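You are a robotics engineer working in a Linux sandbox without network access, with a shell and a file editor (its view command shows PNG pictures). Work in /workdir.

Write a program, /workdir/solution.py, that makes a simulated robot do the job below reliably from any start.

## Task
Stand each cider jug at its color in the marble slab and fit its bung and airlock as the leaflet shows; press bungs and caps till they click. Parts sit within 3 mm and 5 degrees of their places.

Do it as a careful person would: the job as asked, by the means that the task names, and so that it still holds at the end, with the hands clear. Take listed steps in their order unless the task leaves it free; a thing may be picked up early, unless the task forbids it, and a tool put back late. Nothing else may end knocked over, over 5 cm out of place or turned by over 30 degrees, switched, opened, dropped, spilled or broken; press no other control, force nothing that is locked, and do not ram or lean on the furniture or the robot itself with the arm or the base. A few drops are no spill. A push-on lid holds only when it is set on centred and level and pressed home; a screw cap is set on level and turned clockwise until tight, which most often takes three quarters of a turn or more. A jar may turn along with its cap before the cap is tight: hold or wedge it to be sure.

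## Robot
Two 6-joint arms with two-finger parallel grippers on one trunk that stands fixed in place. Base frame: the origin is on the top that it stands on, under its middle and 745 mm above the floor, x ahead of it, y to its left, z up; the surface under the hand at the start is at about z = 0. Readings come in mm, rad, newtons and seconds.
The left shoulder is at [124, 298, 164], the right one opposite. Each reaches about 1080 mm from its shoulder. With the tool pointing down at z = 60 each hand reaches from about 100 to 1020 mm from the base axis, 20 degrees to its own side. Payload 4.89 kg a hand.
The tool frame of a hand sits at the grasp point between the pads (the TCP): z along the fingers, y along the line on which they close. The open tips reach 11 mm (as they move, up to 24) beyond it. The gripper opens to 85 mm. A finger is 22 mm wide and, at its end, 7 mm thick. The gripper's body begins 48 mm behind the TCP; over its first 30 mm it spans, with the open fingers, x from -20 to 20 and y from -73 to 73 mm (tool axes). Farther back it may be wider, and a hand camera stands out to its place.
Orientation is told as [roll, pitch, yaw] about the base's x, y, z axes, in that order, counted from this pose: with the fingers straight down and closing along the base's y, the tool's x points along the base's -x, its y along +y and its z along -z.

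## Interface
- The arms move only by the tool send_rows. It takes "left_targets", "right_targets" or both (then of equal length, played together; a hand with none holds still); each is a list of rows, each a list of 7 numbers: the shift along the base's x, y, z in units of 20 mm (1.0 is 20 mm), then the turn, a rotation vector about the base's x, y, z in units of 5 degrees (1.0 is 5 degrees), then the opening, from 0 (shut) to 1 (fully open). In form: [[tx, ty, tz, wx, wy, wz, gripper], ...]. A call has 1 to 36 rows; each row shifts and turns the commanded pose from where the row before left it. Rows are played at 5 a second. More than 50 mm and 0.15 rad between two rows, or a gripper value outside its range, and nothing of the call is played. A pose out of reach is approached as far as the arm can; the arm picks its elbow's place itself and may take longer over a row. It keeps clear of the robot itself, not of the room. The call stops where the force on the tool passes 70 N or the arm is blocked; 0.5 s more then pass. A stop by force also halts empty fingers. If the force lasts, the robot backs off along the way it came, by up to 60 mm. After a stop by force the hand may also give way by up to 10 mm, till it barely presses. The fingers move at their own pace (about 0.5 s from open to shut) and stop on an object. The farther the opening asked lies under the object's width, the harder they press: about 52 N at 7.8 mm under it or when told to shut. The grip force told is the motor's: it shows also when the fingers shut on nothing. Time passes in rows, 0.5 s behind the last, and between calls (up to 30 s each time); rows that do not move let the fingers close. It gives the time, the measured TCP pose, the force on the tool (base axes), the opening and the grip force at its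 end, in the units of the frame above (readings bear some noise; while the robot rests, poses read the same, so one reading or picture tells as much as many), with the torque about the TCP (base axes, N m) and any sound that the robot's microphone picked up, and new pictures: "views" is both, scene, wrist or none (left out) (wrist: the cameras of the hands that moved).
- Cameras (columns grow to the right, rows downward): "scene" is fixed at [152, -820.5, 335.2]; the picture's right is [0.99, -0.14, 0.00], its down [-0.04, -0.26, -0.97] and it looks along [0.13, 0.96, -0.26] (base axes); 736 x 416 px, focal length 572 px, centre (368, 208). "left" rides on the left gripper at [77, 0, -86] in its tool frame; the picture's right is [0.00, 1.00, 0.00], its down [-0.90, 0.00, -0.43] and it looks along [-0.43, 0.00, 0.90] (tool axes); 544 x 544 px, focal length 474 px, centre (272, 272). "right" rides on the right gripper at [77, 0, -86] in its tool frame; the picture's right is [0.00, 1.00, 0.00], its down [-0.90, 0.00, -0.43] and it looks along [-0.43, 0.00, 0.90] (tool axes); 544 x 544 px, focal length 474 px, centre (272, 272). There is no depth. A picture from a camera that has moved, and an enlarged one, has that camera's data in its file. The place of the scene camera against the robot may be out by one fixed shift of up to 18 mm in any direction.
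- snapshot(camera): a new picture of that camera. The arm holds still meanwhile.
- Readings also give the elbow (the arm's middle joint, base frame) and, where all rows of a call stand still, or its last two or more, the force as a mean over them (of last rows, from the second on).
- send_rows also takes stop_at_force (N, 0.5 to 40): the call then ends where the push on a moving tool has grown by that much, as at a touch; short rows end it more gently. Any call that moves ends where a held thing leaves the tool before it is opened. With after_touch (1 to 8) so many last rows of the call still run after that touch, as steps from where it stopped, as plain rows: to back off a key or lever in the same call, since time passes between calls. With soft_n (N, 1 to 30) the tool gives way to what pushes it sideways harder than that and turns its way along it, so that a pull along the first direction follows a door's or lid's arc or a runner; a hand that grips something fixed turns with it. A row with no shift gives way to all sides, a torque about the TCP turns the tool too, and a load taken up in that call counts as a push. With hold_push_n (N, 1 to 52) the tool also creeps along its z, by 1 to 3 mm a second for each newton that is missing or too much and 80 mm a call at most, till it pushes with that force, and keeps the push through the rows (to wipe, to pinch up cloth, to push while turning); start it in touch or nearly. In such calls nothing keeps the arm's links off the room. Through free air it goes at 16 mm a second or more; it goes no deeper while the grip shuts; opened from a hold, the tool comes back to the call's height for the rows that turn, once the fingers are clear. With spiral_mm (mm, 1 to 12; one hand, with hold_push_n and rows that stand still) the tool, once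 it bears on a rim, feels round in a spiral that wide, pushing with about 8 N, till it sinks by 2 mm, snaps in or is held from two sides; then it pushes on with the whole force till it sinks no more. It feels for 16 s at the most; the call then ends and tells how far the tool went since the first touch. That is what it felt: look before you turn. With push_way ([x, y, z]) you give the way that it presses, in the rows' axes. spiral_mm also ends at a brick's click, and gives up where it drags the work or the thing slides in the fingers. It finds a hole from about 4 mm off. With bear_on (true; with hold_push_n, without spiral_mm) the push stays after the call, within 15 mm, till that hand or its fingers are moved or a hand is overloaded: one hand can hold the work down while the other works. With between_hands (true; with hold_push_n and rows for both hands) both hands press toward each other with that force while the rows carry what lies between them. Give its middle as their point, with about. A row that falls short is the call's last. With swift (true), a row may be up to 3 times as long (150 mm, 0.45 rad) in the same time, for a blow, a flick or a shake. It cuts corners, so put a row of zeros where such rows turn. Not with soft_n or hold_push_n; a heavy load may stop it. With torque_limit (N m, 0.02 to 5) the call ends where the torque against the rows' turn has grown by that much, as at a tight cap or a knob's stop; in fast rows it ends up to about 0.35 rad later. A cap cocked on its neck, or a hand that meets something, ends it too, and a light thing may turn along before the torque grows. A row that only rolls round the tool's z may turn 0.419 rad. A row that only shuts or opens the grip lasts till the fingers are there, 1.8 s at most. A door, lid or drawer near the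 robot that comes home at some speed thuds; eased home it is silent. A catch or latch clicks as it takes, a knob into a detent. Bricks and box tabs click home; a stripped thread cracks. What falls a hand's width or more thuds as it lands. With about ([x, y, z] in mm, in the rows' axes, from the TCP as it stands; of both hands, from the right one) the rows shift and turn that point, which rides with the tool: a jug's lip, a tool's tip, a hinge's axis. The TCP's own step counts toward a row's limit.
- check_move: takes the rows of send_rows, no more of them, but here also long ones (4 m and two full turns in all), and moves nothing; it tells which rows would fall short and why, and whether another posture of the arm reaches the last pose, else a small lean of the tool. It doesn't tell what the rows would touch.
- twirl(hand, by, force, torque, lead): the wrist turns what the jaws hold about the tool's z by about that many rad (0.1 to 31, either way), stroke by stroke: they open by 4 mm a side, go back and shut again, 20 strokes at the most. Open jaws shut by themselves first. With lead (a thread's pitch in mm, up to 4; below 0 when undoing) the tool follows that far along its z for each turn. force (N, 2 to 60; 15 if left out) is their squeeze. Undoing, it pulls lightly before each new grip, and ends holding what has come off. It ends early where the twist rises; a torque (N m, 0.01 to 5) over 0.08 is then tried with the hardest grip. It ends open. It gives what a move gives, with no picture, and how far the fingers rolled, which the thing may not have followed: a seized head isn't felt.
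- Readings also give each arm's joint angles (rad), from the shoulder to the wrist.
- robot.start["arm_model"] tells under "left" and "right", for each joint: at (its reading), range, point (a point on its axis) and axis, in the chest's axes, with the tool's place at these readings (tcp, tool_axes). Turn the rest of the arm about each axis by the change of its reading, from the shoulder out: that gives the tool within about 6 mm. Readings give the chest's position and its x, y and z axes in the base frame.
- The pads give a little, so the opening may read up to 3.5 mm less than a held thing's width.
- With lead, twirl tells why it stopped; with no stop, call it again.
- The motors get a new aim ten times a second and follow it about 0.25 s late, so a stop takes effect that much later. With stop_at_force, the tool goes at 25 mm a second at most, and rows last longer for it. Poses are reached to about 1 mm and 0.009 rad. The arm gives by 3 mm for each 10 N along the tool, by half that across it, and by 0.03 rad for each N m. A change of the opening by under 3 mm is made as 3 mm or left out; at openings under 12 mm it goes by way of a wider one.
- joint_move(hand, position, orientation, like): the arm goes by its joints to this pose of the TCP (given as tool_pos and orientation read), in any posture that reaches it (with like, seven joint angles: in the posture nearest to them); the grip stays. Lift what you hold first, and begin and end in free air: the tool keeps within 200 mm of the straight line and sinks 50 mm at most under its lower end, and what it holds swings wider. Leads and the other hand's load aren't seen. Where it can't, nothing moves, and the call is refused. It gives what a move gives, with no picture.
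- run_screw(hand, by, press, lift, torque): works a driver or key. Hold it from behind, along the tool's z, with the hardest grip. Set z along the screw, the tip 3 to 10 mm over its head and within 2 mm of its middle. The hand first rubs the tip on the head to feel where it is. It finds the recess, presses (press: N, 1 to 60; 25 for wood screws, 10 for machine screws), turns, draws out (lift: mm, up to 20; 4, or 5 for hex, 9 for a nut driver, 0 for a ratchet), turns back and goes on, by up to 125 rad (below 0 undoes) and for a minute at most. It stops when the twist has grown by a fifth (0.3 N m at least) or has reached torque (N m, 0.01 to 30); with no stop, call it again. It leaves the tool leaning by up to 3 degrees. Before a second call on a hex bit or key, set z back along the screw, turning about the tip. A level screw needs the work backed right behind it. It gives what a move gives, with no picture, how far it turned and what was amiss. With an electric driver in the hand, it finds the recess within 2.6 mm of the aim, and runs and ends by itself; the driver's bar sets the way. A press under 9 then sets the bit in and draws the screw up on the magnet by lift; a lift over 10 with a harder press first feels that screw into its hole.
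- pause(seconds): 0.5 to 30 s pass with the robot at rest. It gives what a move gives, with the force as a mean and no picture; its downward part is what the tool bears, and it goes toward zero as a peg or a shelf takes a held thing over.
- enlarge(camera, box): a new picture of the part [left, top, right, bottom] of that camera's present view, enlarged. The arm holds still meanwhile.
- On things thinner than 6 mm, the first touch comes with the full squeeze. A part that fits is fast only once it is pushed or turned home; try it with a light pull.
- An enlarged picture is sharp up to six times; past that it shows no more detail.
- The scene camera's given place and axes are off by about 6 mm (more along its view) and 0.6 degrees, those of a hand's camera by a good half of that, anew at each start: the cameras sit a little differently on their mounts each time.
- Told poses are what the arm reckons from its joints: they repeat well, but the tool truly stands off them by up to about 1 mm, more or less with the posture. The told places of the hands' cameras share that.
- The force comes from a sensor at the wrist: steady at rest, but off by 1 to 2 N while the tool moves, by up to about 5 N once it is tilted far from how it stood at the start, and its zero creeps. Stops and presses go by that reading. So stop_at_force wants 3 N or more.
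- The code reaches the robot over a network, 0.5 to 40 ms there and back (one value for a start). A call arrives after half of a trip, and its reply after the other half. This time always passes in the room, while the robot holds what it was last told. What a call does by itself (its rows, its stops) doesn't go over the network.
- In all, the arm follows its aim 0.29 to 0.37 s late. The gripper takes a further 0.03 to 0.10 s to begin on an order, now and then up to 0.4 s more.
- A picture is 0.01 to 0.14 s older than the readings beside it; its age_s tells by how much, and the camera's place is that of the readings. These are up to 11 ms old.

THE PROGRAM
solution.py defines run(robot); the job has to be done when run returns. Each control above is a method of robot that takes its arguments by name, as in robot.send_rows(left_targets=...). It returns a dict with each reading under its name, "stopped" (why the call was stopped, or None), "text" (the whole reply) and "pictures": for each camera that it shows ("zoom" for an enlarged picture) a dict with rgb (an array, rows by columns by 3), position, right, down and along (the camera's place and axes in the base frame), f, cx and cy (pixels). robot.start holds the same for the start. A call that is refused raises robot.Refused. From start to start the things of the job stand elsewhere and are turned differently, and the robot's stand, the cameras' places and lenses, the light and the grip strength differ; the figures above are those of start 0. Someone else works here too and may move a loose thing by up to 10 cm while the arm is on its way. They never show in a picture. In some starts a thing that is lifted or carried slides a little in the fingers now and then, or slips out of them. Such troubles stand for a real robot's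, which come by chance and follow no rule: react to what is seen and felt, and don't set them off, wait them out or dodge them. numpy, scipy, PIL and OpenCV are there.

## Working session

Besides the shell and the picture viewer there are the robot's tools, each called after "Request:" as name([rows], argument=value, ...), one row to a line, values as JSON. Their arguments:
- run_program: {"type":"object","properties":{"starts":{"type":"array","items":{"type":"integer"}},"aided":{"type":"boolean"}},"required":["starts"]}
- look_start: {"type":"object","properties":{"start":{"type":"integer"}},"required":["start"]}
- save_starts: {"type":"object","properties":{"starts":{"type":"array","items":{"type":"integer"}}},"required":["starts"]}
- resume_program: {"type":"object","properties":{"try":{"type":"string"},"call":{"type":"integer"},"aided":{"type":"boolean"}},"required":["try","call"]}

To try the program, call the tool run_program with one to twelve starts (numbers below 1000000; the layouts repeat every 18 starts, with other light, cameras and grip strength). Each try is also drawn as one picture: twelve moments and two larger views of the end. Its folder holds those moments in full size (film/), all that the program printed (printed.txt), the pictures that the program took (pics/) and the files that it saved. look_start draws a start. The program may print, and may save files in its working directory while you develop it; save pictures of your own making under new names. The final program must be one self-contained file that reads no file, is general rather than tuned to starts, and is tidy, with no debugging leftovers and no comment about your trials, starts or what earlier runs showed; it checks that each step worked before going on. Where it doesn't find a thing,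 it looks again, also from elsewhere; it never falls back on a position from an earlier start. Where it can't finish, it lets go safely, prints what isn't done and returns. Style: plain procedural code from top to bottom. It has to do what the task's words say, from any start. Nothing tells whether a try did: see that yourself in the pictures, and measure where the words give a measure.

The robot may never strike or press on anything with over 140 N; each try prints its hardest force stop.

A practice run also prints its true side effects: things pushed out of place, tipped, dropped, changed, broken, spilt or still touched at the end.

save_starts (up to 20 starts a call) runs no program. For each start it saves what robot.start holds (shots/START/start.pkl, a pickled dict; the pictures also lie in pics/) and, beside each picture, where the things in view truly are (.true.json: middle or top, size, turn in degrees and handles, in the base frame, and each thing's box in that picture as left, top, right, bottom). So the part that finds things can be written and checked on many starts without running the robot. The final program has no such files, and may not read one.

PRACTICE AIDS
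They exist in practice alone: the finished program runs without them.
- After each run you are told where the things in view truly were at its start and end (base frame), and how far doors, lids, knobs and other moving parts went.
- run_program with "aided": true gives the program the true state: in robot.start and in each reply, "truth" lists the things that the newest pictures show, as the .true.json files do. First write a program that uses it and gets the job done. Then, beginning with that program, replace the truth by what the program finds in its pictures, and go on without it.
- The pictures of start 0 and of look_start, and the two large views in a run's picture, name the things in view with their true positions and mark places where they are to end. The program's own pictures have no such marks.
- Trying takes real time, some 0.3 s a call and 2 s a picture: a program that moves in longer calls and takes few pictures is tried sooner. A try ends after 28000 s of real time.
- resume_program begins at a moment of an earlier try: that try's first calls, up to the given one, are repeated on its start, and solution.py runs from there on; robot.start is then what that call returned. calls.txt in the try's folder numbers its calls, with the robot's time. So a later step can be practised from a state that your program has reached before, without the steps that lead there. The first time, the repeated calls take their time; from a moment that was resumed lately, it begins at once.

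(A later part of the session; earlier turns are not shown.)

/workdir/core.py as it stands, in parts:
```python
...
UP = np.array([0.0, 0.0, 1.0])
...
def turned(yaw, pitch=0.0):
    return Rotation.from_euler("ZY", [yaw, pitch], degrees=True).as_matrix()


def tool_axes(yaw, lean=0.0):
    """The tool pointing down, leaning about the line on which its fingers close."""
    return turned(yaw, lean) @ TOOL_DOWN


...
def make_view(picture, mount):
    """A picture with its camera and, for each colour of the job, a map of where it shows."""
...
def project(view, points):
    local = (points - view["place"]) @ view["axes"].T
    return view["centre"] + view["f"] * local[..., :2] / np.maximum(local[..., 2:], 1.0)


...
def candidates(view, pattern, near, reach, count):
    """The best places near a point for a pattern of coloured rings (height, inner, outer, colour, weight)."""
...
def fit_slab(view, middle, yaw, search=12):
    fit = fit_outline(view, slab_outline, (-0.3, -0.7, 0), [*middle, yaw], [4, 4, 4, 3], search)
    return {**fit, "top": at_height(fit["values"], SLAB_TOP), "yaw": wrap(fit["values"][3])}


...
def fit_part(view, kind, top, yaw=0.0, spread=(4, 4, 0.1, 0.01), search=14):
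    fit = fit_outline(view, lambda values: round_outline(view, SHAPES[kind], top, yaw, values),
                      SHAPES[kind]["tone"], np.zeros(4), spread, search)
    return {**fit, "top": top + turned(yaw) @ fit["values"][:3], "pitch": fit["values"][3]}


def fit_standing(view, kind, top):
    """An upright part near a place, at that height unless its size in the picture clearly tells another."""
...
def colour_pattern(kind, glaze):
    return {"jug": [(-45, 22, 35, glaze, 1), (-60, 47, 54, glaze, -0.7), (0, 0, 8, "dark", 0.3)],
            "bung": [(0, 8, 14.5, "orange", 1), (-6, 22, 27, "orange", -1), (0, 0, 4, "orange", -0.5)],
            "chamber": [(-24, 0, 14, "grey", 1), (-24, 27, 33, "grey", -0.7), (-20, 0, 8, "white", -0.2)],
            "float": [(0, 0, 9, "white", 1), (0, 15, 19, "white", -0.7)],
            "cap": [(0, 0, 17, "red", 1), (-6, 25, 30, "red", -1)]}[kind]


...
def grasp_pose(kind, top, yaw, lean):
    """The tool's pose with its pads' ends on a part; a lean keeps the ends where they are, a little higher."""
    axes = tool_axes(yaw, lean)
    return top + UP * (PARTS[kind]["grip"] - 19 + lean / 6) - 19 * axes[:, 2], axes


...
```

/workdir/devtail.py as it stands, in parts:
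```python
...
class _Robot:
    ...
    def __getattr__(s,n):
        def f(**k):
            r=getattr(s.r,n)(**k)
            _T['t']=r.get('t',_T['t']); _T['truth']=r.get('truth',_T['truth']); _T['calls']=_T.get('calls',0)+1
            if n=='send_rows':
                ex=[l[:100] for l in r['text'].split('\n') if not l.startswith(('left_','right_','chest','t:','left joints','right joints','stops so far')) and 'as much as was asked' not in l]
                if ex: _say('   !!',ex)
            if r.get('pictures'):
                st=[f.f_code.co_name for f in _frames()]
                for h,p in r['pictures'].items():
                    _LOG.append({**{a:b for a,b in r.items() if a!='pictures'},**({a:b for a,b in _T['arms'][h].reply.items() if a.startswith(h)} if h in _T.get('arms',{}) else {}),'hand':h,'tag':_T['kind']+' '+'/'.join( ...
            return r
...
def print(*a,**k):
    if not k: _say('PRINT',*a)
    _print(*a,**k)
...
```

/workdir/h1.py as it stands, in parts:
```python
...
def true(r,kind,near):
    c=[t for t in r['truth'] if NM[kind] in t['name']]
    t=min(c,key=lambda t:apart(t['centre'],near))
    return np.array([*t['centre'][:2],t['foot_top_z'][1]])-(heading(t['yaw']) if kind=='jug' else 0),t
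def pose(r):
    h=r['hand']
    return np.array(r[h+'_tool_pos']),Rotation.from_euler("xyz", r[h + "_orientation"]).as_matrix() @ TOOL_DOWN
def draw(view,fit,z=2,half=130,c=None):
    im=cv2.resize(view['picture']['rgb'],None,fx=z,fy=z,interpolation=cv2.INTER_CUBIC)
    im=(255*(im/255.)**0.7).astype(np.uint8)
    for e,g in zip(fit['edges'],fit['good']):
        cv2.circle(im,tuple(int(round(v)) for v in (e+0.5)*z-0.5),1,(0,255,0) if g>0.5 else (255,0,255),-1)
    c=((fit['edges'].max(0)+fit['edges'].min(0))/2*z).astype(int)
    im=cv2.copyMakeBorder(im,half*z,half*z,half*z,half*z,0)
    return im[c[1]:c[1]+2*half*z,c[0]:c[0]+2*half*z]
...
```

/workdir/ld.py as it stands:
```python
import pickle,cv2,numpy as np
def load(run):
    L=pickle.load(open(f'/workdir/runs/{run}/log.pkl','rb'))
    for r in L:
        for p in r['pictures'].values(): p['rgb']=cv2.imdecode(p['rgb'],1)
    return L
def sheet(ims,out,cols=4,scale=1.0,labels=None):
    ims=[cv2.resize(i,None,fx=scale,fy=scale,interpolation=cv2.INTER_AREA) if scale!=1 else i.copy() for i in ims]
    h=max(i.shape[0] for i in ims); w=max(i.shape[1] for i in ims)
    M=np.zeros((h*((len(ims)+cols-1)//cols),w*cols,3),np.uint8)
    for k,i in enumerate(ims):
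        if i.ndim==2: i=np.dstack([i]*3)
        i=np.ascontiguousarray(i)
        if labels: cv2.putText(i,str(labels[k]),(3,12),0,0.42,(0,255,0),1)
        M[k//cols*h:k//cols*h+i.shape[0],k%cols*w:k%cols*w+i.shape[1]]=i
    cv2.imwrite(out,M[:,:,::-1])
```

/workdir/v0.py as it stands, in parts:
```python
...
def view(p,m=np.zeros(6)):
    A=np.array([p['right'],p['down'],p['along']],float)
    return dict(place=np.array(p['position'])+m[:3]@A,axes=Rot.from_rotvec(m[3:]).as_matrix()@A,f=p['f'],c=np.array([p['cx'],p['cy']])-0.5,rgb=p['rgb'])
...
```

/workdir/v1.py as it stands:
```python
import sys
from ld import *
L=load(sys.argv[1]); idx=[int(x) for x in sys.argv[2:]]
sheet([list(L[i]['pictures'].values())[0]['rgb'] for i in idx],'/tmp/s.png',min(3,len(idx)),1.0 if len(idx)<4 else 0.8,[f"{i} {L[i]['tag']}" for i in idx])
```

View /workdir/runs/017_start3/film.png

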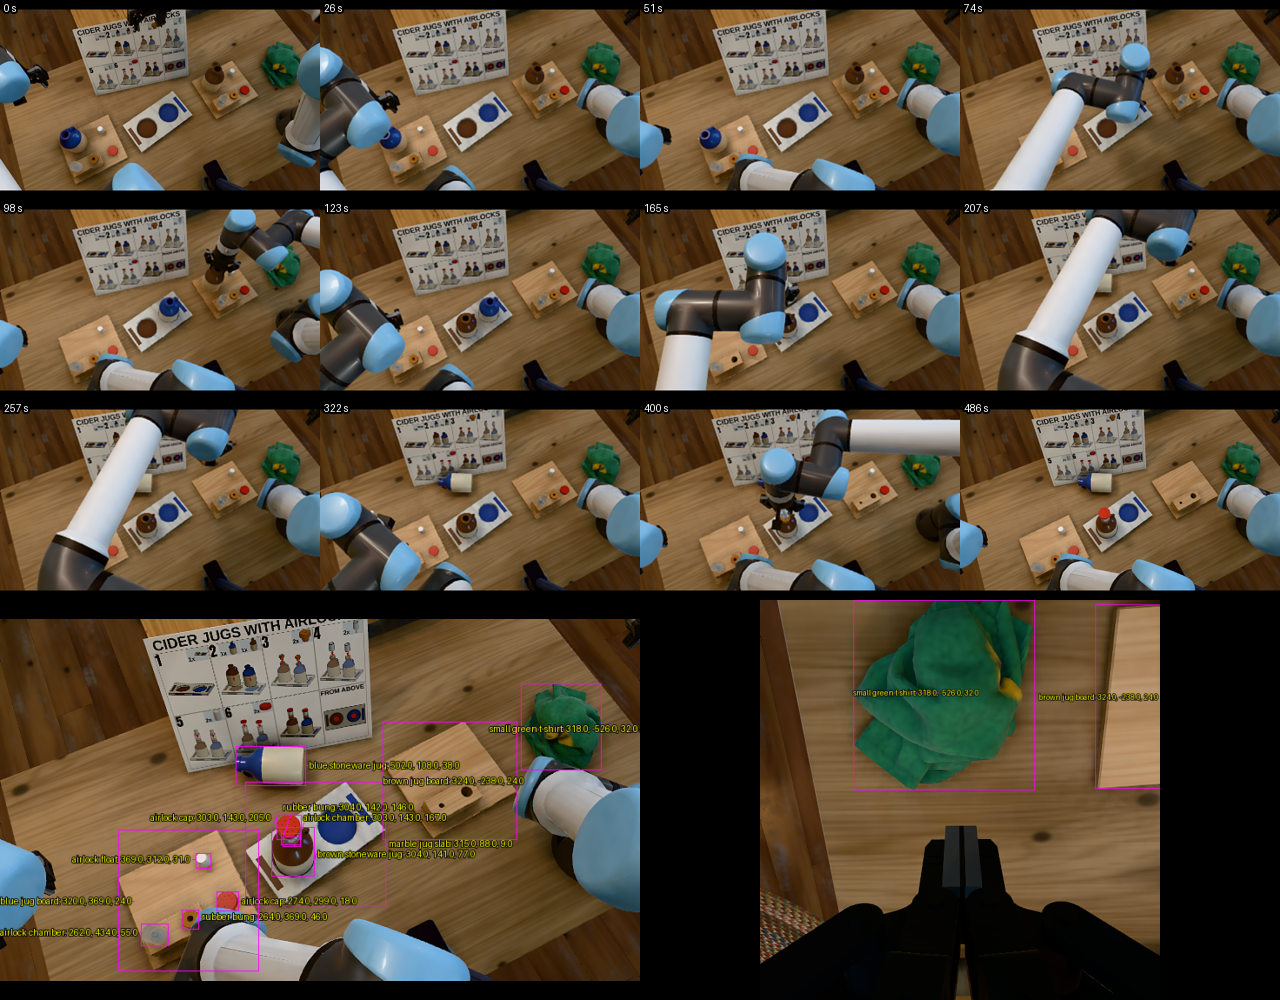

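```bash
cd /workdir; cat > h2.py <<'E'
import sys,glob,os
from h1 import *
def holds_of(runs):
    for run in runs:
        for i,r in enumerate(load(run)):
            if 'measure_hold' not in r['tag']: continue
            kind=r['tag'].split()[0]
            p,ax=pose(r); yaw=np.degrees(np.arctan2(-ax[0,1],ax[1,1])); lean=-np.degrees(np.arcsin(ax[2,0]))
            lean=lean if np.allclose(tool_axes(yaw,lean),ax,atol=0.02) else -lean
            exp=p-grasp_pose(kind,np.zeros(3),yaw,lean)[0]
            tr,t=true(r,kind,exp)
            yield dict(run=run,i=i,kind=kind,r=r,p=p,ax=ax,yaw=yaw,lean=lean,exp=exp,tr=tr,t=t,w=r[r['hand']+'_gripper_width'])
if __name__=='__main__':
    H=list(holds_of([os.path.basename(d) for d in sorted(glob.glob('runs/017_*'))]))
    pickle.dump(H,open('holds.pkl','wb'))
    ims=[];lab=[]
    for h in H:
        if h['kind']!='bung': continue
        r=h['r']; view=make_view(r['pictures'][r['hand']],r['mount'])
        f=max([fit_part(view,'bung',h['exp']+dz*UP,h['yaw'],(2,1,2,0.01),8) for dz in (0,-3,3,-6,6)],key=lambda f:f['support'])
        print(h['run'],h['i'],'true slide',((h['tr']-h['exp'])@turned(h['yaw'])).round(1),'err',((f['top']-h['tr'])@turned(h['yaw'])).round(1),round(f['support'],2),round(h['lean']))
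        ims.append(draw(view,f,2,95)); lab.append(h['run'])
    sheet(ims[:8],'/tmp/s.png',4,1.0,lab)
E
python3 h2.py; for s in 4 8 10 12; do echo $s; grep -E "hold|PRINT|!!" runs/017_start$s/out.txt | grep -v "snap'\]$" | cut -c1-150; done
```

```text
017_start10 32 true slide [ 0.9 -0.2 -0.8] err [-0.5  0.2  0.1] 0.44 4
017_start10 37 true slide [ 1.5  0.3 -0.7] err [ 0.7 -0.5 -2.5] 0.42 0
017_start11 32 true slide [ 0.5 -0.1  0. ] err [ 1.8 -0.2 -3.5] 0.5 0
017_start11 37 true slide [ 0.1 -0.1 -0.6] err [ 2.5  0.7 -3.4] 0.54 0
017_start12 32 true slide [0.4 0.5 0.4] err [ 1.4  0.6 -3.9] 0.53 4
017_start12 37 true slide [ 0.1 -0.2 -0.8] err [ 1.5  0.1 -1.6] 0.51 0
017_start3 29 true slide [ 0.2 -0.2  0.3] err [ 2.  -2.3 -3.9] 0.5 0
017_start3 76 true slide [-0.3 -0.3 -0.2] err [ 0.3  0.6 -0. ] 0.51 0
017_start4 32 true slide [0.7 0.1 0.2] err [-0.9  0.6 -0.8] 0.39 0
017_start4 37 true slide [ 0.3  0.8 -0.6] err [ 1.  -0.9 -2.2] 0.49 0
017_start8 36 true slide [-1.2 -0.6 -0.5] err [ 3.5 -0.4 -3.5] 0.42 4
017_start8 41 true slide [-0.  -0.7 -0.1] err [ 1.7  0.6 -2.4] 0.52 0
4
[77] #21 hold: slide [-0.1, 0.2, 0.6] turn [0.0, -0.0, -0.0] sup 0.77 w 34.0 err [0.5, 0.4, 0.2] tyaw -105.0 tilt 0
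[112] #26 hold: slide [-0.7, -0.1, -2.9] turn [-0.0, 0.0, 4.5] sup 0.88 w 34.0 err [-0.6, -0.2, -0.1] tyaw -110.0 tilt 0
[144] #32 hold: slide [0.7, 0.6, -1.6] turn [-0.0, -0.0, -0.0] sup 0.40 w 29.2 err [0.4, 0.3, -1.8] tyaw -108.0 tilt 0
[188] #37 hold: slide [1.5, 0.0, -3.3] turn [0.0, 0.0, -0.0] sup 0.45 w 28.9 err [-0.0, -1.6, -2.6] tyaw -105.0 tilt 0
[234] PRINT blue chamber: the chamber is not to be seen
[255] PRINT blue chamber: the chamber is not to be seen
[275] PRINT blue chamber: the chamber is not to be seen
[296] PRINT blue chamber: the chamber is not to be seen
[318] #85 hold: slide [0.3, -0.6, 0.1] turn [0.0, 0.0, -0.0] sup 0.74 w 32.6 err [-0.5, -0.6, -0.8] tyaw -105.0 tilt 0
[351] #91 hold: slide [-0.2, -0.6, 0.5] turn [0.0, 0.0, -0.0] sup 0.52 w 22.1 err [-1.8, 0.2, 1.3] tyaw -105.0 tilt 0
[385] #97 hold: slide [0.3, -0.5, -1.0] turn [0.0, 0.0, 0.0] sup 0.81 w 39.1 err [-1.3, 0.1, -0.5] tyaw -106.0 tilt 0
[404] PRINT Not done: blue chamber, blue float, blue cap
8
[1]    !! ['head pan, tilt: [0.028, 1.065]']
[3]    !! ['head pan, tilt: [0.028, 1.065]']
[4]    !! ['head pan, tilt: [0.028, 1.065]']
[7]    !! ['head pan, tilt: [0.028, 1.065]']
[10]    !! ['head pan, tilt: [0.028, 1.065]']
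[12]    !! ['head pan, tilt: [0.028, 1.065]']
[13]    !! ['head pan, tilt: [0.028, 1.065]']
[16]    !! ['head pan, tilt: [0.028, 1.065]']
[20]    !! ['head pan, tilt: [0.028, 1.065]']
[21]    !! ['head pan, tilt: [0.028, 1.065]']
[23]    !! ['head pan, tilt: [0.028, 1.065]']
[27]    !! ['head pan, tilt: [0.028, 1.065]']
[28]    !! ['head pan, tilt: [0.028, 1.065]']
[29]    !! ['head pan, tilt: [0.028, 1.065]']
[33]    !! ['head pan, tilt: [0.028, 1.065]']
[35]    !! ['head pan, tilt: [0.028, 1.065]']
[36]    !! ['head pan, tilt: [0.028, 1.065]']
[39]    !! ['head pan, tilt: [0.028, 1.065]']
[42]    !! ['head pan, tilt: [0.028, 1.065]']
[44]    !! ['head pan, tilt: [0.028, 1.065]']
[46]    !! ['head pan, tilt: [0.028, 1.065]']
[50]    !! ['head pan, tilt: [0.028, 1.065]']
[51]    !! ['head pan, tilt: [0.028, 1.065]']
[53]    !! ['head pan, tilt: [0.028, 1.065]']
[54]    !! ['head pan, tilt: [0.028, 1.065]']
[58]    !! ['head pan, tilt: [0.028, 1.065]']
[60]    !! ['head pan, tilt: [0.028, 1.065]']
[60]    !! ['head pan, tilt: [0.028, 1.065]']
[62]    !! ['head pan, tilt: [0.028, 1.065]']
[64]    !! ['head pan, tilt: [0.028, 1.065]']
[65]    !! ['head pan, tilt: [0.028, 1.065]']
[66]    !! ['head pan, tilt: [0.028, 1.065]']
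[70]    !! ['head pan, tilt: [0.028, 1.065]']
[73]    !! ['head pan, tilt: [0.028, 1.065]']
[75]    !! ['head pan, tilt: [0.028, 1.065]']
[75] #19 hold: slide [-0.5, 0.1, -0.6] turn [-0.0, -0.0, 0.0] sup 0.69 w 34.1 err [-0.4, -1.7, -0.2] tyaw -87.0 tilt 0
[76]    !! ['head pan, tilt: [0.028, 1.065]']
[78]    !! ['head pan, tilt: [0.028, 1.065]']
[80]    !! ['head pan, tilt: [0.028, 1.065]']
[81]    !! ['head pan, tilt: [0.028, 1.065]']
[83]    !! ['head pan, tilt: [0.028, 1.065]']
[84]    !! ['head pan, tilt: [0.028, 1.065]']
[87]    !! ['head pan, tilt: [0.028, 1.065]']
[89]    !! ['head pan, tilt: [0.028, 1.065]']
[93]    !! ['head pan, tilt: [0.028, 1.065]']
[94]    !! ['head pan, tilt: [0.028, 1.065]']
[95]    !! ['head pan, tilt: [0.028, 1.065]']
[97]    !! ['head pan, tilt: [0.028, 1.065]']
[99]    !! ['head pan, tilt: [0.028, 1.065]']
[100]    !! ['head pan, tilt: [0.028, 1.065]']
[101]    !! ['head pan, tilt: [0.028, 1.065]']
[105]    !! ['head pan, tilt: [0.028, 1.065]']
[106]    !! ['head pan, tilt: [0.028, 1.065]']
[108]    !! ['head pan, tilt: [0.028, 1.065]']
[110]    !! ['head pan, tilt: [0.028, 1.065]']
[112]    !! ['head pan, tilt: [0.028, 1.065]']
[115]    !! ['head pan, tilt: [0.028, 1.065]']
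[117]    !! ['head pan, tilt: [0.028, 1.065]']
[117] #28 hold: slide [-0.6, -0.1, 0.1] turn [-0.0, -0.0, -0.0] sup 0.76 w 34.1 err [0.5, -1.4, 0.0] tyaw -87.0 tilt 0
[118]    !! ['head pan, tilt: [0.028, 1.065]']
[119]    !! ['head pan, tilt: [0.028, 1.065]']
[120]    !! ['head pan, tilt: [0.028, 1.065]']
[122]    !! ['head pan, tilt: [0.028, 1.065]']
[125]    !! ['head pan, tilt: [0.028, 1.065]']
[128]    !! ['head pan, tilt: [0.028, 1.065]']
[130]    !! ['head pan, tilt: [0.028, 1.065]']
[130] #30 hold: slide [-0.3, -0.2, 0.2] turn [-0.0, -0.0, -0.0] sup 0.81 w 34.1 err [0.5, -0.4, 0.3] tyaw -87.0 tilt 0
[131]    !! ['head pan, tilt: [0.028, 1.065]']
[133]    !! ['head pan, tilt: [0.028, 1.065]']
[135]    !! ['head pan, tilt: [0.028, 1.065]']
[136]    !! ['head pan, tilt: [0.028, 1.065]']
[138]    !! ['head pan, tilt: [0.028, 1.065]']
[139]    !! ['head pan, tilt: [0.028, 1.065]']
[142]    !! ['head pan, tilt: [0.028, 1.065]']
[144]    !! ['head pan, tilt: [0.028, 1.065]']
[145]    !! ['head pan, tilt: [0.028, 1.065]']
[147]    !! ['head pan, tilt: [0.028, 1.065]']
[149]    !! ['head pan, tilt: [0.028, 1.065]']
[150]    !! ['head pan, tilt: [0.028, 1.065]']
[152]    !! ['head pan, tilt: [0.028, 1.065]']
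[153]    !! ['head pan, tilt: [0.028, 1.065]']
[154]    !! ['head pan, tilt: [0.028, 1.065]']
[157]    !! ['head pan, tilt: [0.028, 1.065]']
[160]    !! ['head pan, tilt: [0.028, 1.065]']
[161]    !! ['head pan, tilt: [0.028, 1.065]']
[163]    !! ['head pan, tilt: [0.028, 1.065]']
[163] #36 hold: slide [-0.2, -0.8, -1.0] turn [-0.0, -0.0, 0.0] sup 0.41 w 29.3 err [0.8, -0.8, -0.4] tyaw -87.0 tilt 0
[164]    !! ['head pan, tilt: [0.028, 1.065]']
[166]    !! ['head pan, tilt: [0.028, 1.065]']
[168]    !! ['head pan, tilt: [0.028, 1.065]']
[169]    !! ['head pan, tilt: [0.028, 1.065]']
[170]    !! ['head pan, tilt: [0.028, 1.065]']
[171]    !! ['head pan, tilt: [0.028, 1.065]']
[174]    !! ['head pan, tilt: [0.028, 1.065]']
[175]    !! ['head pan, tilt: [0.028, 1.065]']
[176]    !! ['head pan, tilt: [0.028, 1.065]']
[177]    !! ['head pan, tilt: [0.028, 1.065]']
[178]    !! ['head pan, tilt: [0.028, 1.065]']
[180]    !! ['head pan, tilt: [0.028, 1.065]']
[181]    !! ['head pan, tilt: [0.028, 1.065]']
[184]    !! ['head pan, tilt: [0.028, 1.065]']
[186]    !! ['head pan, tilt: [0.028, 1.065]']
[187]    !! ['head pan, tilt: [0.028, 1.065]']
[189]    !! ['head pan, tilt: [0.028, 1.065]']
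[191]    !! ['head pan, tilt: [0.028, 1.065]']
[192]    !! ['head pan, tilt: [0.028, 1.065]']
[194]    !! ['head pan, tilt: [0.028, 1.065]']
[196]    !! ['head pan, tilt: [0.028, 1.065]']
[197]    !! ['head pan, tilt: [0.028, 1.065]']
[199]    !! ['head pan, tilt: [0.028, 1.065]']
[202]    !! ['head pan, tilt: [0.028, 1.065]']
[203]    !! ['head pan, tilt: [0.028, 1.065]']
[205]    !! ['head pan, tilt: [0.028, 1.065]']
[205] #41 hold: slide [1.7, -0.1, -2.3] turn [0.0, 0.0, 0.0] sup 0.56 w 29.9 err [1.6, -0.7, -2.3] tyaw -87.0 tilt 0
[206]    !! ['head pan, tilt: [0.028, 1.065]']
[208]    !! ['head pan, tilt: [0.028, 1.065]']
[210]    !! ['head pan, tilt: [0.028, 1.065]']
[211]    !! ['head pan, tilt: [0.028, 1.065]']
[212]    !! ['head pan, tilt: [0.028, 1.065]']
[213]    !! ['head pan, tilt: [0.028, 1.065]']
[216]    !! ['head pan, tilt: [0.028, 1.065]']
[216]    !! ['head pan, tilt: [0.028, 1.065]']
[217]    !! ['head pan, tilt: [0.028, 1.065]']
[218]    !! ['head pan, tilt: [0.028, 1.065]']
[219]    !! ['head pan, tilt: [0.028, 1.065]']
[220]    !! ['head pan, tilt: [0.028, 1.065]']
[221]    !! ['head pan, tilt: [0.028, 1.065]']
[222]    !! ['head pan, tilt: [0.028, 1.065]']
[223]    !! ['head pan, tilt: [0.028, 1.065]']
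[225]    !! ['head pan, tilt: [0.028, 1.065]']
[226]    !! ['head pan, tilt: [0.028, 1.065]']
[230]    !! ['head pan, tilt: [0.028, 1.065]']
[231]    !! ['head pan, tilt: [0.028, 1.065]']
[234]    !! ['head pan, tilt: [0.028, 1.065]']
[235]    !! ['head pan, tilt: [0.028, 1.065]']
[236]    !! ['head pan, tilt: [0.028, 1.065]']
[238]    !! ['head pan, tilt: [0.028, 1.065]']
[240]    !! ['head pan, tilt: [0.028, 1.065]']
[241]    !! ['head pan, tilt: [0.028, 1.065]']
[243]    !! ['head pan, tilt: [0.028, 1.065]']
[247]    !! ['head pan, tilt: [0.028, 1.065]']
[248]    !! ['head pan, tilt: [0.028, 1.065]']
[249]    !! ['head pan, tilt: [0.028, 1.065]']
[249] #45 hold: slide [-0.8, -0.7, 0.4] turn [0.0, 0.0, 0.0] sup 0.69 w 32.8 err [0.2, -0.7, 0.4] tyaw -87.0 tilt 0
[250]    !! ['head pan, tilt: [0.028, 1.065]']
[254]    !! ['head pan, tilt: [0.028, 1.065]']
[255]    !! ['head pan, tilt: [0.028, 1.065]']
[256]    !! ['head pan, tilt: [0.028, 1.065]']
[258]    !! ['head pan, tilt: [0.028, 1.065]']
[259]    !! ['head pan, tilt: [0.028, 1.065]']
[262]    !! ['head pan, tilt: [0.028, 1.065]']
[264]    !! ['head pan, tilt: [0.028, 1.065]']
[267]    !! ['head pan, tilt: [0.028, 1.065]']
[268]    !! ['head pan, tilt: [0.028, 1.065]']
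[269]    !! ['head pan, tilt: [0.028, 1.065]']
[271]    !! ['head pan, tilt: [0.028, 1.065]']
[273]    !! ['head pan, tilt: [0.028, 1.065]']
[274]    !! ['head pan, tilt: [0.028, 1.065]']
[276]    !! ['head pan, tilt: [0.028, 1.065]']
[279]    !! ['head pan, tilt: [0.028, 1.065]']
[280]    !! ['head pan, tilt: [0.028, 1.065]']
[281]    !! ['head pan, tilt: [0.028, 1.065]']
[281] #50 hold: slide [1.0, -0.1, -0.1] turn [0.0, 0.0, -0.0] sup 0.71 w 32.8 err [-0.1, -0.2, 0.2] tyaw -87.0 tilt 0
[282]    !! ['head pan, tilt: [0.028, 1.065]']
[286]    !! ['head pan, tilt: [0.028, 1.065]']
[288]    !! ['head pan, tilt: [0.028, 1.065]']
[289]    !! ['head pan, tilt: [0.028, 1.065]']
[290]    !! ['head pan, tilt: [0.028, 1.065]']
[291]    !! ['head pan, tilt: [0.028, 1.065]']
[295]    !! ['head pan, tilt: [0.028, 1.065]']
[296]    !! ['head pan, tilt: [0.028, 1.065]']
[297]    !! ['head pan, tilt: [0.028, 1.065]']
[299]    !! ['head pan, tilt: [0.028, 1.065]']
[301]    !! ['head pan, tilt: [0.028, 1.065]']
[302]    !! ['head pan, tilt: [0.028, 1.065]']
[304]    !! ['head pan, tilt: [0.028, 1.065]']
[305]    !! ['head pan, tilt: [0.028, 1.065]']
[306]    !! ['head pan, tilt: [0.028, 1.065]']
[308]    !! ['head pan, tilt: [0.028, 1.065]']
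[311]    !! ['head pan, tilt: [0.028, 1.065]']
[313]    !! ['head pan, tilt: [0.028, 1.065]']
[314]    !! ['head pan, tilt: [0.028, 1.065]']
[314] #56 hold: slide [-0.6, -1.1, 0.5] turn [0.0, 0.0, 0.0] sup 0.52 w 22.0 err [-0.8, -1.3, 0.2] tyaw -87.0 tilt 0
[315]    !! ['head pan, tilt: [0.028, 1.065]']
[318]    !! ['head pan, tilt: [0.028, 1.065]']
[319]    !! ['head pan, tilt: [0.028, 1.065]']
[320]    !! ['head pan, tilt: [0.028, 1.065]']
[321]    !! ['head pan, tilt: [0.028, 1.065]']
[322]    !! ['head pan, tilt: [0.028, 1.065]']
[325]    !! ['head pan, tilt: [0.028, 1.065]']
[327]    !! ['head pan, tilt: [0.028, 1.065]']
[328]    !! ['head pan, tilt: [0.028, 1.065]']
[330]    !! ['head pan, tilt: [0.028, 1.065]']
[332]    !! ['head pan, tilt: [0.028, 1.065]']
[333]    !! ['head pan, tilt: [0.028, 1.065]']
[335]    !! ['head pan, tilt: [0.028, 1.065]']
[336]    !! ['head pan, tilt: [0.028, 1.065]']
[338]    !! ['head pan, tilt: [0.028, 1.065]']
[340]    !! ['head pan, tilt: [0.028, 1.065]']
[344]    !! ['head pan, tilt: [0.028, 1.065]']
[345]    !! ['head pan, tilt: [0.028, 1.065]']
[346]    !! ['head pan, tilt: [0.028, 1.065]']
[346] #62 hold: slide [-0.9, -0.5, 0.4] turn [0.0, 0.0, 0.0] sup 0.57 w 22.0 err [-0.1, 0.6, -0.1] tyaw -87.0 tilt 0
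[347]    !! ['head pan, tilt: [0.028, 1.065]']
[350]    !! ['head pan, tilt: [0.028, 1.065]']
[351]    !! ['head pan, tilt: [0.028, 1.065]']
[352]    !! ['head pan, tilt: [0.028, 1.065]']
[353]    !! ['head pan, tilt: [0.028, 1.065]']
[354]    !! ['head pan, tilt: [0.028, 1.065]']
[358]    !! ['head pan, tilt: [0.028, 1.065]']
[359]    !! ['head pan, tilt: [0.028, 1.065]']
[360]    !! ['head pan, tilt: [0.028, 1.065]']
[362]    !! ['head pan, tilt: [0.028, 1.065]']
[364]    !! ['head pan, tilt: [0.028, 1.065]']
[365]    !! ['head pan, tilt: [0.028, 1.065]']
[367]    !! ['head pan, tilt: [0.028, 1.065]']
[369]    !! ['head pan, tilt: [0.028, 1.065]']
[370]    !! ['head pan, tilt: [0.028, 1.065]']
[373]    !! ['head pan, tilt: [0.028, 1.065]']
[376]    !! ['head pan, tilt: [0.028, 1.065]']
[377]    !! ['head pan, tilt: [0.028, 1.065]']
[378]    !! ['head pan, tilt: [0.028, 1.065]']
[378] #68 hold: slide [0.0, -0.6, -1.2] turn [0.0, 0.0, 0.0] sup 0.79 w 39.2 err [0.3, -0.5, -0.2] tyaw -87.0 tilt 0
[379]    !! ['head pan, tilt: [0.028, 1.065]']
[381]    !! ['head pan, tilt: [0.028, 1.065]']
[383]    !! ['head pan, tilt: [0.028, 1.065]']
[384]    !! ['head pan, tilt: [0.028, 1.065]']
[385]    !! ['head pan, tilt: [0.028, 1.065]']
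[386]    !! ['head pan, tilt: [0.028, 1.065]']
[389]    !! ['head pan, tilt: [0.028, 1.065]']
[390]    !! ['head pan, tilt: [0.028, 1.065]']
[391]    !! ['head pan, tilt: [0.028, 1.065]']
[392]    !! ['head pan, tilt: [0.028, 1.065]']
[393]    !! ['head pan, tilt: [0.028, 1.065]']
[395]    !! ['head pan, tilt: [0.028, 1.065]']
[396]    !! ['head pan, tilt: [0.028, 1.065]']
[399]    !! ['head pan, tilt: [0.028, 1.065]']
[401]    !! ['head pan, tilt: [0.028, 1.065]']
[402]    !! ['head pan, tilt: [0.028, 1.065]']
[404]    !! ['head pan, tilt: [0.028, 1.065]']
[406]    !! ['head pan, tilt: [0.028, 1.065]']
[407]    !! ['head pan, tilt: [0.028, 1.065]']
[409]    !! ['head pan, tilt: [0.028, 1.065]']
[411]    !! ['head pan, tilt: [0.028, 1.065]']
[412]    !! ['head pan, tilt: [0.028, 1.065]']
[414]    !! ['head pan, tilt: [0.028, 1.065]']
[418]    !! ['head pan, tilt: [0.028, 1.065]']
[419]    !! ['head pan, tilt: [0.028, 1.065]']
[420]    !! ['head pan, tilt: [0.028, 1.065]']
[420] #73 hold: slide [-0.6, -0.3, -0.7] turn [0.0, 0.0, -0.0] sup 0.80 w 39.2 err [-0.4, -0.3, -0.6] tyaw -87.0 tilt 0
[421]    !! ['head pan, tilt: [0.028, 1.065]']
[423]    !! ['head pan, tilt: [0.028, 1.065]']
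[425]    !! ['head pan, tilt: [0.028, 1.065]']
[426]    !! ['head pan, tilt: [0.028, 1.065]']
[427]    !! ['head pan, tilt: [0.028, 1.065]']
[428]    !! ['head pan, tilt: [0.028, 1.065]']
[431]    !! ['head pan, tilt: [0.028, 1.065]']
[432]    !! ['head pan, tilt: [0.028, 1.065]']
[433]    !! ['head pan, tilt: [0.028, 1.065]']
[434]    !! ['head pan, tilt: [0.028, 1.065]']
[435]    !! ['head pan, tilt: [0.028, 1.065]']
[437]    !! ['head pan, tilt: [0.028, 1.065]']
[438]    !! ['head pan, tilt: [0.028, 1.065]']
[442]    !! ['head pan, tilt: [0.028, 1.065]']
[442] PRINT Both jugs stand in the slab with bungs and airlocks fitted.
10
[76] #21 hold: slide [-0.1, 0.5, -0.2] turn [-0.0, 0.0, -0.5] sup 0.77 w 34.0 err [-0.6, -1.2, -0.3] tyaw -91.0 tilt 0
[112] #26 hold: slide [-0.3, -0.1, 0.2] turn [-0.0, 0.0, -0.5] sup 0.81 w 34.0 err [0.5, -0.6, -0.1] tyaw -92.0 tilt 0
[144] #32 hold: slide [0.0, 0.1, -0.0] turn [-0.0, -0.0, 0.0] sup 0.44 w 29.2 err [-0.4, 0.8, 0.8] tyaw -92.0 tilt 0
[185] #37 hold: slide [2.1, -0.2, -3.2] turn [0.0, 0.0, -0.0] sup 0.44 w 29.2 err [0.1, -0.9, -2.5] tyaw -92.0 tilt 0
[231] #41 hold: slide [0.6, -0.4, -0.8] turn [0.0, 0.0, -0.0] sup 0.74 w 32.8 err [0.2, -0.6, -0.0] tyaw -92.0 tilt 0
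[262] #46 hold: slide [-0.4, -0.3, -0.1] turn [0.0, 0.0, -0.0] sup 0.62 w 32.8 err [-0.2, 0.6, -0.4] tyaw -92.0 tilt 0
[295] #52 hold: slide [-0.1, -0.2, -0.6] turn [-0.0, -0.0, 0.0] sup 0.57 w 22.0 err [0.3, 0.3, -0.0] tyaw -92.0 tilt 0
[327] #58 hold: slide [1.8, 0.2, -3.7] turn [0.0, 0.0, -0.0] sup 0.51 w 22.0 err [1.1, -0.3, -3.0] tyaw -92.0 tilt 0
[358] #64 hold: slide [0.0, -0.8, -0.9] turn [0.0, 0.0, 0.0] sup 0.72 w 39.2 err [-0.2, -0.4, -1.0] tyaw -92.0 tilt 0
[399] #69 hold: slide [-0.9, -0.4, 0.2] turn [0.0, 0.0, -0.0] sup 0.81 w 39.2 err [-0.6, 0.1, -0.0] tyaw -92.0 tilt 0
[418] PRINT Both jugs stand in the slab with bungs and airlocks fitted.
12
[79] #21 hold: slide [0.0, 0.4, 0.3] turn [-0.0, 0.0, -0.0] sup 0.72 w 34.0 err [-0.6, 0.2, 0.0] tyaw -106.0 tilt 0
[115] #26 hold: slide [-0.7, -0.2, 0.5] turn [0.0, -0.0, 0.5] sup 0.83 w 34.0 err [0.3, -0.6, 0.7] tyaw -107.0 tilt 0
[149] #32 hold: slide [1.8, 1.0, -3.5] turn [0.0, 0.0, 0.0] sup 0.50 w 29.1 err [1.1, -1.0, -3.9] tyaw -106.0 tilt 0
[194] #37 hold: slide [1.9, -0.1, -2.8] turn [0.0, 0.0, -0.0] sup 0.50 w 30.0 err [0.9, -1.6, -2.0] tyaw -106.0 tilt 0
[214]    !! ['heard: snap', 'stopped in row 1 (right hand): the force on the tool passed its limit at 89 N (the readings are from']
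[241] #41 hold: slide [-0.2, 0.9, 0.0] turn [0.0, 0.0, -0.0] sup 0.81 w 32.8 err [-0.1, 1.3, -0.4] tyaw -106.0 tilt 0
[273] #46 hold: slide [-0.1, 0.1, 0.1] turn [0.0, 0.0, 0.0] sup 0.81 w 32.8 err [0.0, -0.7, -0.4] tyaw -106.0 tilt 0
[307] #52 hold: slide [0.1, 0.8, -0.3] turn [0.0, 0.0, 0.0] sup 0.67 w 22.0 err [-0.2, 1.4, 0.1] tyaw -106.0 tilt 0
[339] #58 hold: slide [0.2, 0.3, 0.5] turn [0.0, 0.0, 0.0] sup 0.55 w 22.0 err [0.2, -0.1, 0.4] tyaw -106.0 tilt 0
[372] #64 hold: slide [0.0, 0.5, -0.7] turn [0.0, 0.0, -0.0] sup 0.76 w 39.2 err [0.1, 1.5, -0.6] tyaw -106.0 tilt 0
[414] #69 hold: slide [-0.1, 0.2, -0.7] turn [0.0, 0.0, 0.0] sup 0.80 w 39.2 err [0.1, 0.2, -0.4] tyaw -106.0 tilt 0
[436] PRINT Both jugs stand in the slab with bungs and airlocks fitted.
```

View /tmp/s.png

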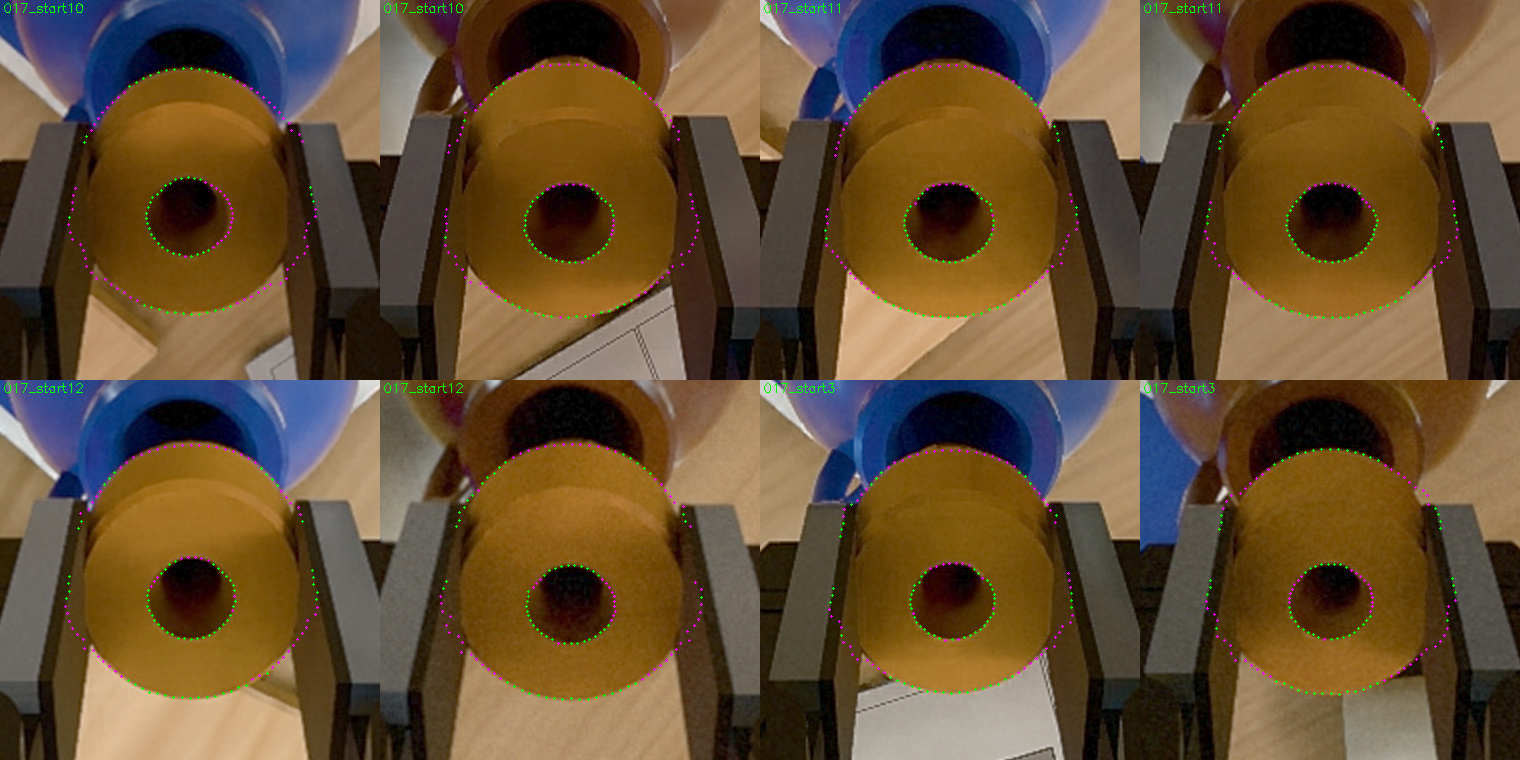

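```bash
cd /workdir; sed -i "s/'chest','t:',/'chest','t:','head pan',/" devtail.py; sed -i '/head pan/d' runs/017_start*/out.txt; grep -n -B3 -A3 "89 N" runs/017_start12/out.txt | cut -c1-200; sed -n '/right jug/,/left bung/p' runs/017_start8/out.txt | cut -c1-150; grep -A3 "left chamber" runs/017_start4/out.txt; python3 - <<'E'
from ld import *
L=load('017_start4')
idx=[i for i,r in enumerate(L) if r['tag'].startswith('chamber')][:3]
print(idx)
E
python3 v1.py 017_start4 38 39 40
```

```text
50-[194] #37 hold: slide [1.9, -0.1, -2.8] turn [0.0, 0.0, -0.0] sup 0.50 w 30.0 err [0.9, -1.6, -2.0] tyaw -106.0 tilt 0
51-[197]   guard 9 stopped off [0.2, 0.4, 12.5] F [-0.5, -0.2, 0.8]
52-[204]   guard 5 stopped off [0.8, -0.1, 16.4] F [0.2, -0.5, 0.6]
53:[214]    !! ['heard: snap', 'stopped in row 1 (right hand): the force on the tool passed its limit at 89 N (the readings are from']
54-[214]   press [5, 11, 15, 12, 16, 22, 27, 31, 35, 39, 1] z 184.0 True
55-[221] ===== left chamber call 190
56-[222] #38 seek chamber [272.9, 482.2, 96.0] sup 0.81 err [-0.1, 0.2, 0.0] tyaw -101.0 tilt 0 
[87] ===== right jug call 73
[89] #21 seek jug [370.3, -195.0, 154.0] sup 0.77 err [0.9, 0.2, 0.0] tyaw -55.0 tilt 0 
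[89] handle -54.0 err [0.9, 0.2, 0.0] tyaw -55.0 tilt 0
[89] grasp (180, 0) facing -54.0
[94] #22 close [0.1, -0.4, 0.0] sup 0.85 err [1.0, -0.2, 0.1] tyaw -55.0 tilt 0
[94] handle -55.5 err [1.0, -0.2, 0.1] tyaw -55.0 tilt 0
[112] #27 seek slab [307.9, 77.5, 18.0] sup 0.45 err [10.9, 0.5, 0.0] tyaw -87.0 tilt 0 -86.9
[117] handle -86.9 err [0.5, -1.4, 0.0] tyaw -87.0 tilt 0
[117] #28 hold: slide [-0.6, -0.1, 0.1] turn [-0.0, -0.0, -0.0] sup 0.76 w 34.1 err [0.5, -1.4, 0.0] tyaw -87.0 tilt 0
[119]   guard 6 stopped off [-0.9, -0.1, 16.2] F [0.4, 0.2, -5.5]
[125] #29 seek slab [298.1, 77.1, 18.0] sup 0.78 err [1.1, 0.1, 0.0] tyaw -87.0 tilt 0 -87.0
[130] handle -87.0 err [0.5, -0.4, 0.3] tyaw -87.0 tilt 0
[130] #30 hold: slide [-0.3, -0.2, 0.2] turn [-0.0, -0.0, -0.0] sup 0.81 w 34.1 err [0.5, -0.4, 0.3] tyaw -87.0 tilt 0
[133]   guard 6 stopped off [-0.1, 0.6, 4.3] F [0.3, 0.5, -5.0]
[139] #31 seek jug in the slab [294.7, 133.5, 148.0] sup 0.79 err [-0.2, -0.5, 0.0] tyaw -87.0 tilt 0 
[139] #31 close [-0.0, -0.0, 0.0] sup 0.77 err [-0.3, -0.5, 0.0] tyaw -87.0 tilt 0
[139] handle -87.0 err [-0.2, -0.5, 0.0] tyaw -87.0 tilt 0
[142] ===== left bung call 122
[215] ===== left chamber call 188
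[234] PRINT blue chamber: the chamber is not to be seen
[255] PRINT blue chamber: the chamber is not to be seen
[275] PRINT blue chamber: the chamber is not to be seen
[38, 39, 40]
```

View /tmp/s.png

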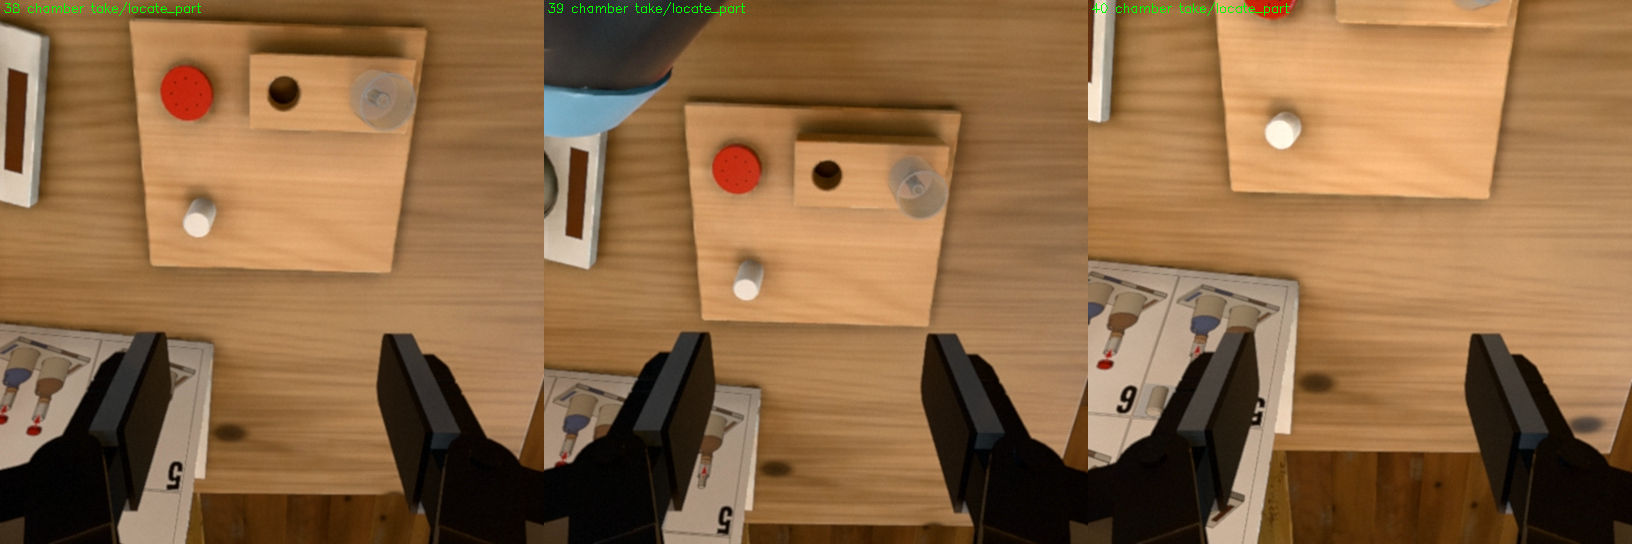

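```bash
cd /workdir; cat > h3.py <<'E'
from h1 import *
L=load('017_start4')
ims=[]
for i in (38,39):
    r=L[i]; view=make_view(r['pictures'][r['hand']],r['mount'])
    tr,t=true(r,'chamber',[280,492])
    for top,score in candidates(view,colour_pattern('chamber','blue'),tr+[30,20,0],140,6):
        f=fit_standing(view,'chamber',top); print(i,(top-tr).round(0),round(score,2),(f['top']-tr).round(1),round(f['support'],2))
    f=fit_part(view,'chamber',tr); print('at truth',(f['top']-tr).round(1),f['support'])
    ims.append(draw(view,f,4,50)); ims.append((view['colours']['grey']*255).astype(np.uint8)[:400,:544])
    px=project(view,tr-24*UP).astype(int); print(view['rgb'][px[1],px[0]-15],view['rgb'][px[1],px[0]-45])
L=load('017_start8')
for i in (23,24,25,27):
    r=L[i]; view=make_view(r['pictures'][r['hand']],r['mount'])
    tr,t=true(r,'slab',[280,92]); f=fit_slab(view,tr,t['yaw']); print(i,(f['top']-tr).round(1),f['support'])
    pattern = [(-12, 0, 36, 'brown', 0.5), (0, 46, 52, "white", 0.5)]
    print([( (c-tr).round(),round(s,2)) for c,s in candidates(view, pattern, tr, 195, 2)])
    ims.append(draw(view,f,1,250))
sheet(ims,'/tmp/s.png',4,0.75)
E
python3 h3.py
```

```text
38 [ 0. -1.  0.] 0.59 [1.2 1.3 0. ] 0.46
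38 [  76. -112.    0.] 0.25 [  79.4 -113.     0. ] 0.13
38 [ 8. 23.  0.] 0.07 [ 7.9 27.4  0. ] 0.02
38 [-20. -64.   0.] 0.0 [-24.2 -66.7  -0. ] 0.15
38 [  2. -79.   0.] 0.0 [ -0.2 -89.1  -0. ] 0.09
38 [129.  22.   0.] 0.0 [131.3  15.5  -0. ] 0.02
at truth [1.2 1.3 0. ] 0.459875602479363
[155.00462 137.36803 121.39201] [207.03009  152.68619  101.493324]
39 [150.  50.   0.] 0.59 [143.4  55.8  -0. ] 0.12
39 [0. 0. 0.] 0.52 [1.  1.3 0. ] 0.38
39 [  72. -114.    0.] 0.31 [  69.1 -113.3   -0. ] 0.14
39 [128.  38.   0.] 0.25 [124.3  47.3   0. ] 0.09
39 [18. 18.  0.] 0.13 [12.2 10.5 -0. ] 0.13
39 [-18. -18.   0.] 0.05 [ -7.3 -19.1   0. ] 0.08
at truth [0.9 1.3 0. ] 0.3814267886777519
[154.99113 128.93431 106.72298] [215.2247   159.89584  108.685104]
23 [0.8 0.2 0. ] 0.7997980473179358
[(array([ 3., 56.,  0.]), 0.92), (array([10., 80.,  0.]), 0.61)]
24 [ 0.7 -0.   0. ] 0.7823521554878973
[(array([-9., 57.,  0.]), 0.74), (array([-16.,  81.,   0.]), 0.63)]
25 [1.1 0.3 0. ] 0.4824561403508772
[(array([182.,  -3.,   0.]), 0.52), (array([192., -32.,   0.]), 0.51)]
27 [1. 0. 0.] 0.7935145315143184
[(array([ 3., 56.,  0.]), 0.92), (array([10., 80.,  0.]), 0.6)]Traceback (most recent call last):
  File "/workdir/h3.py", line 19, in <module>
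    sheet(ims,'/tmp/s.png',4,0.75)
    ~~~~~^^^^^^^^^^^^^^^^^^^^^^^^^
  File "/workdir/ld.py", line 8, in sheet
    ims=[cv2.resize(i,None,fx=scale,fy=scale,interpolation=cv2.INTER_AREA) if scale!=1 else i.copy() for i in ims]
         ~~~~~~~~~~^^^^^^^^^^^^^^^^^^^^^^^^^^^^^^^^^^^^^^^^^^^^^^^^^^^^^^^
cv2.error: OpenCV(4.12.0) /io/opencv/modules/imgproc/src/resize.cpp:4208: error: (-215:Assertion failed) !ssize.empty() in function 'resize'
```

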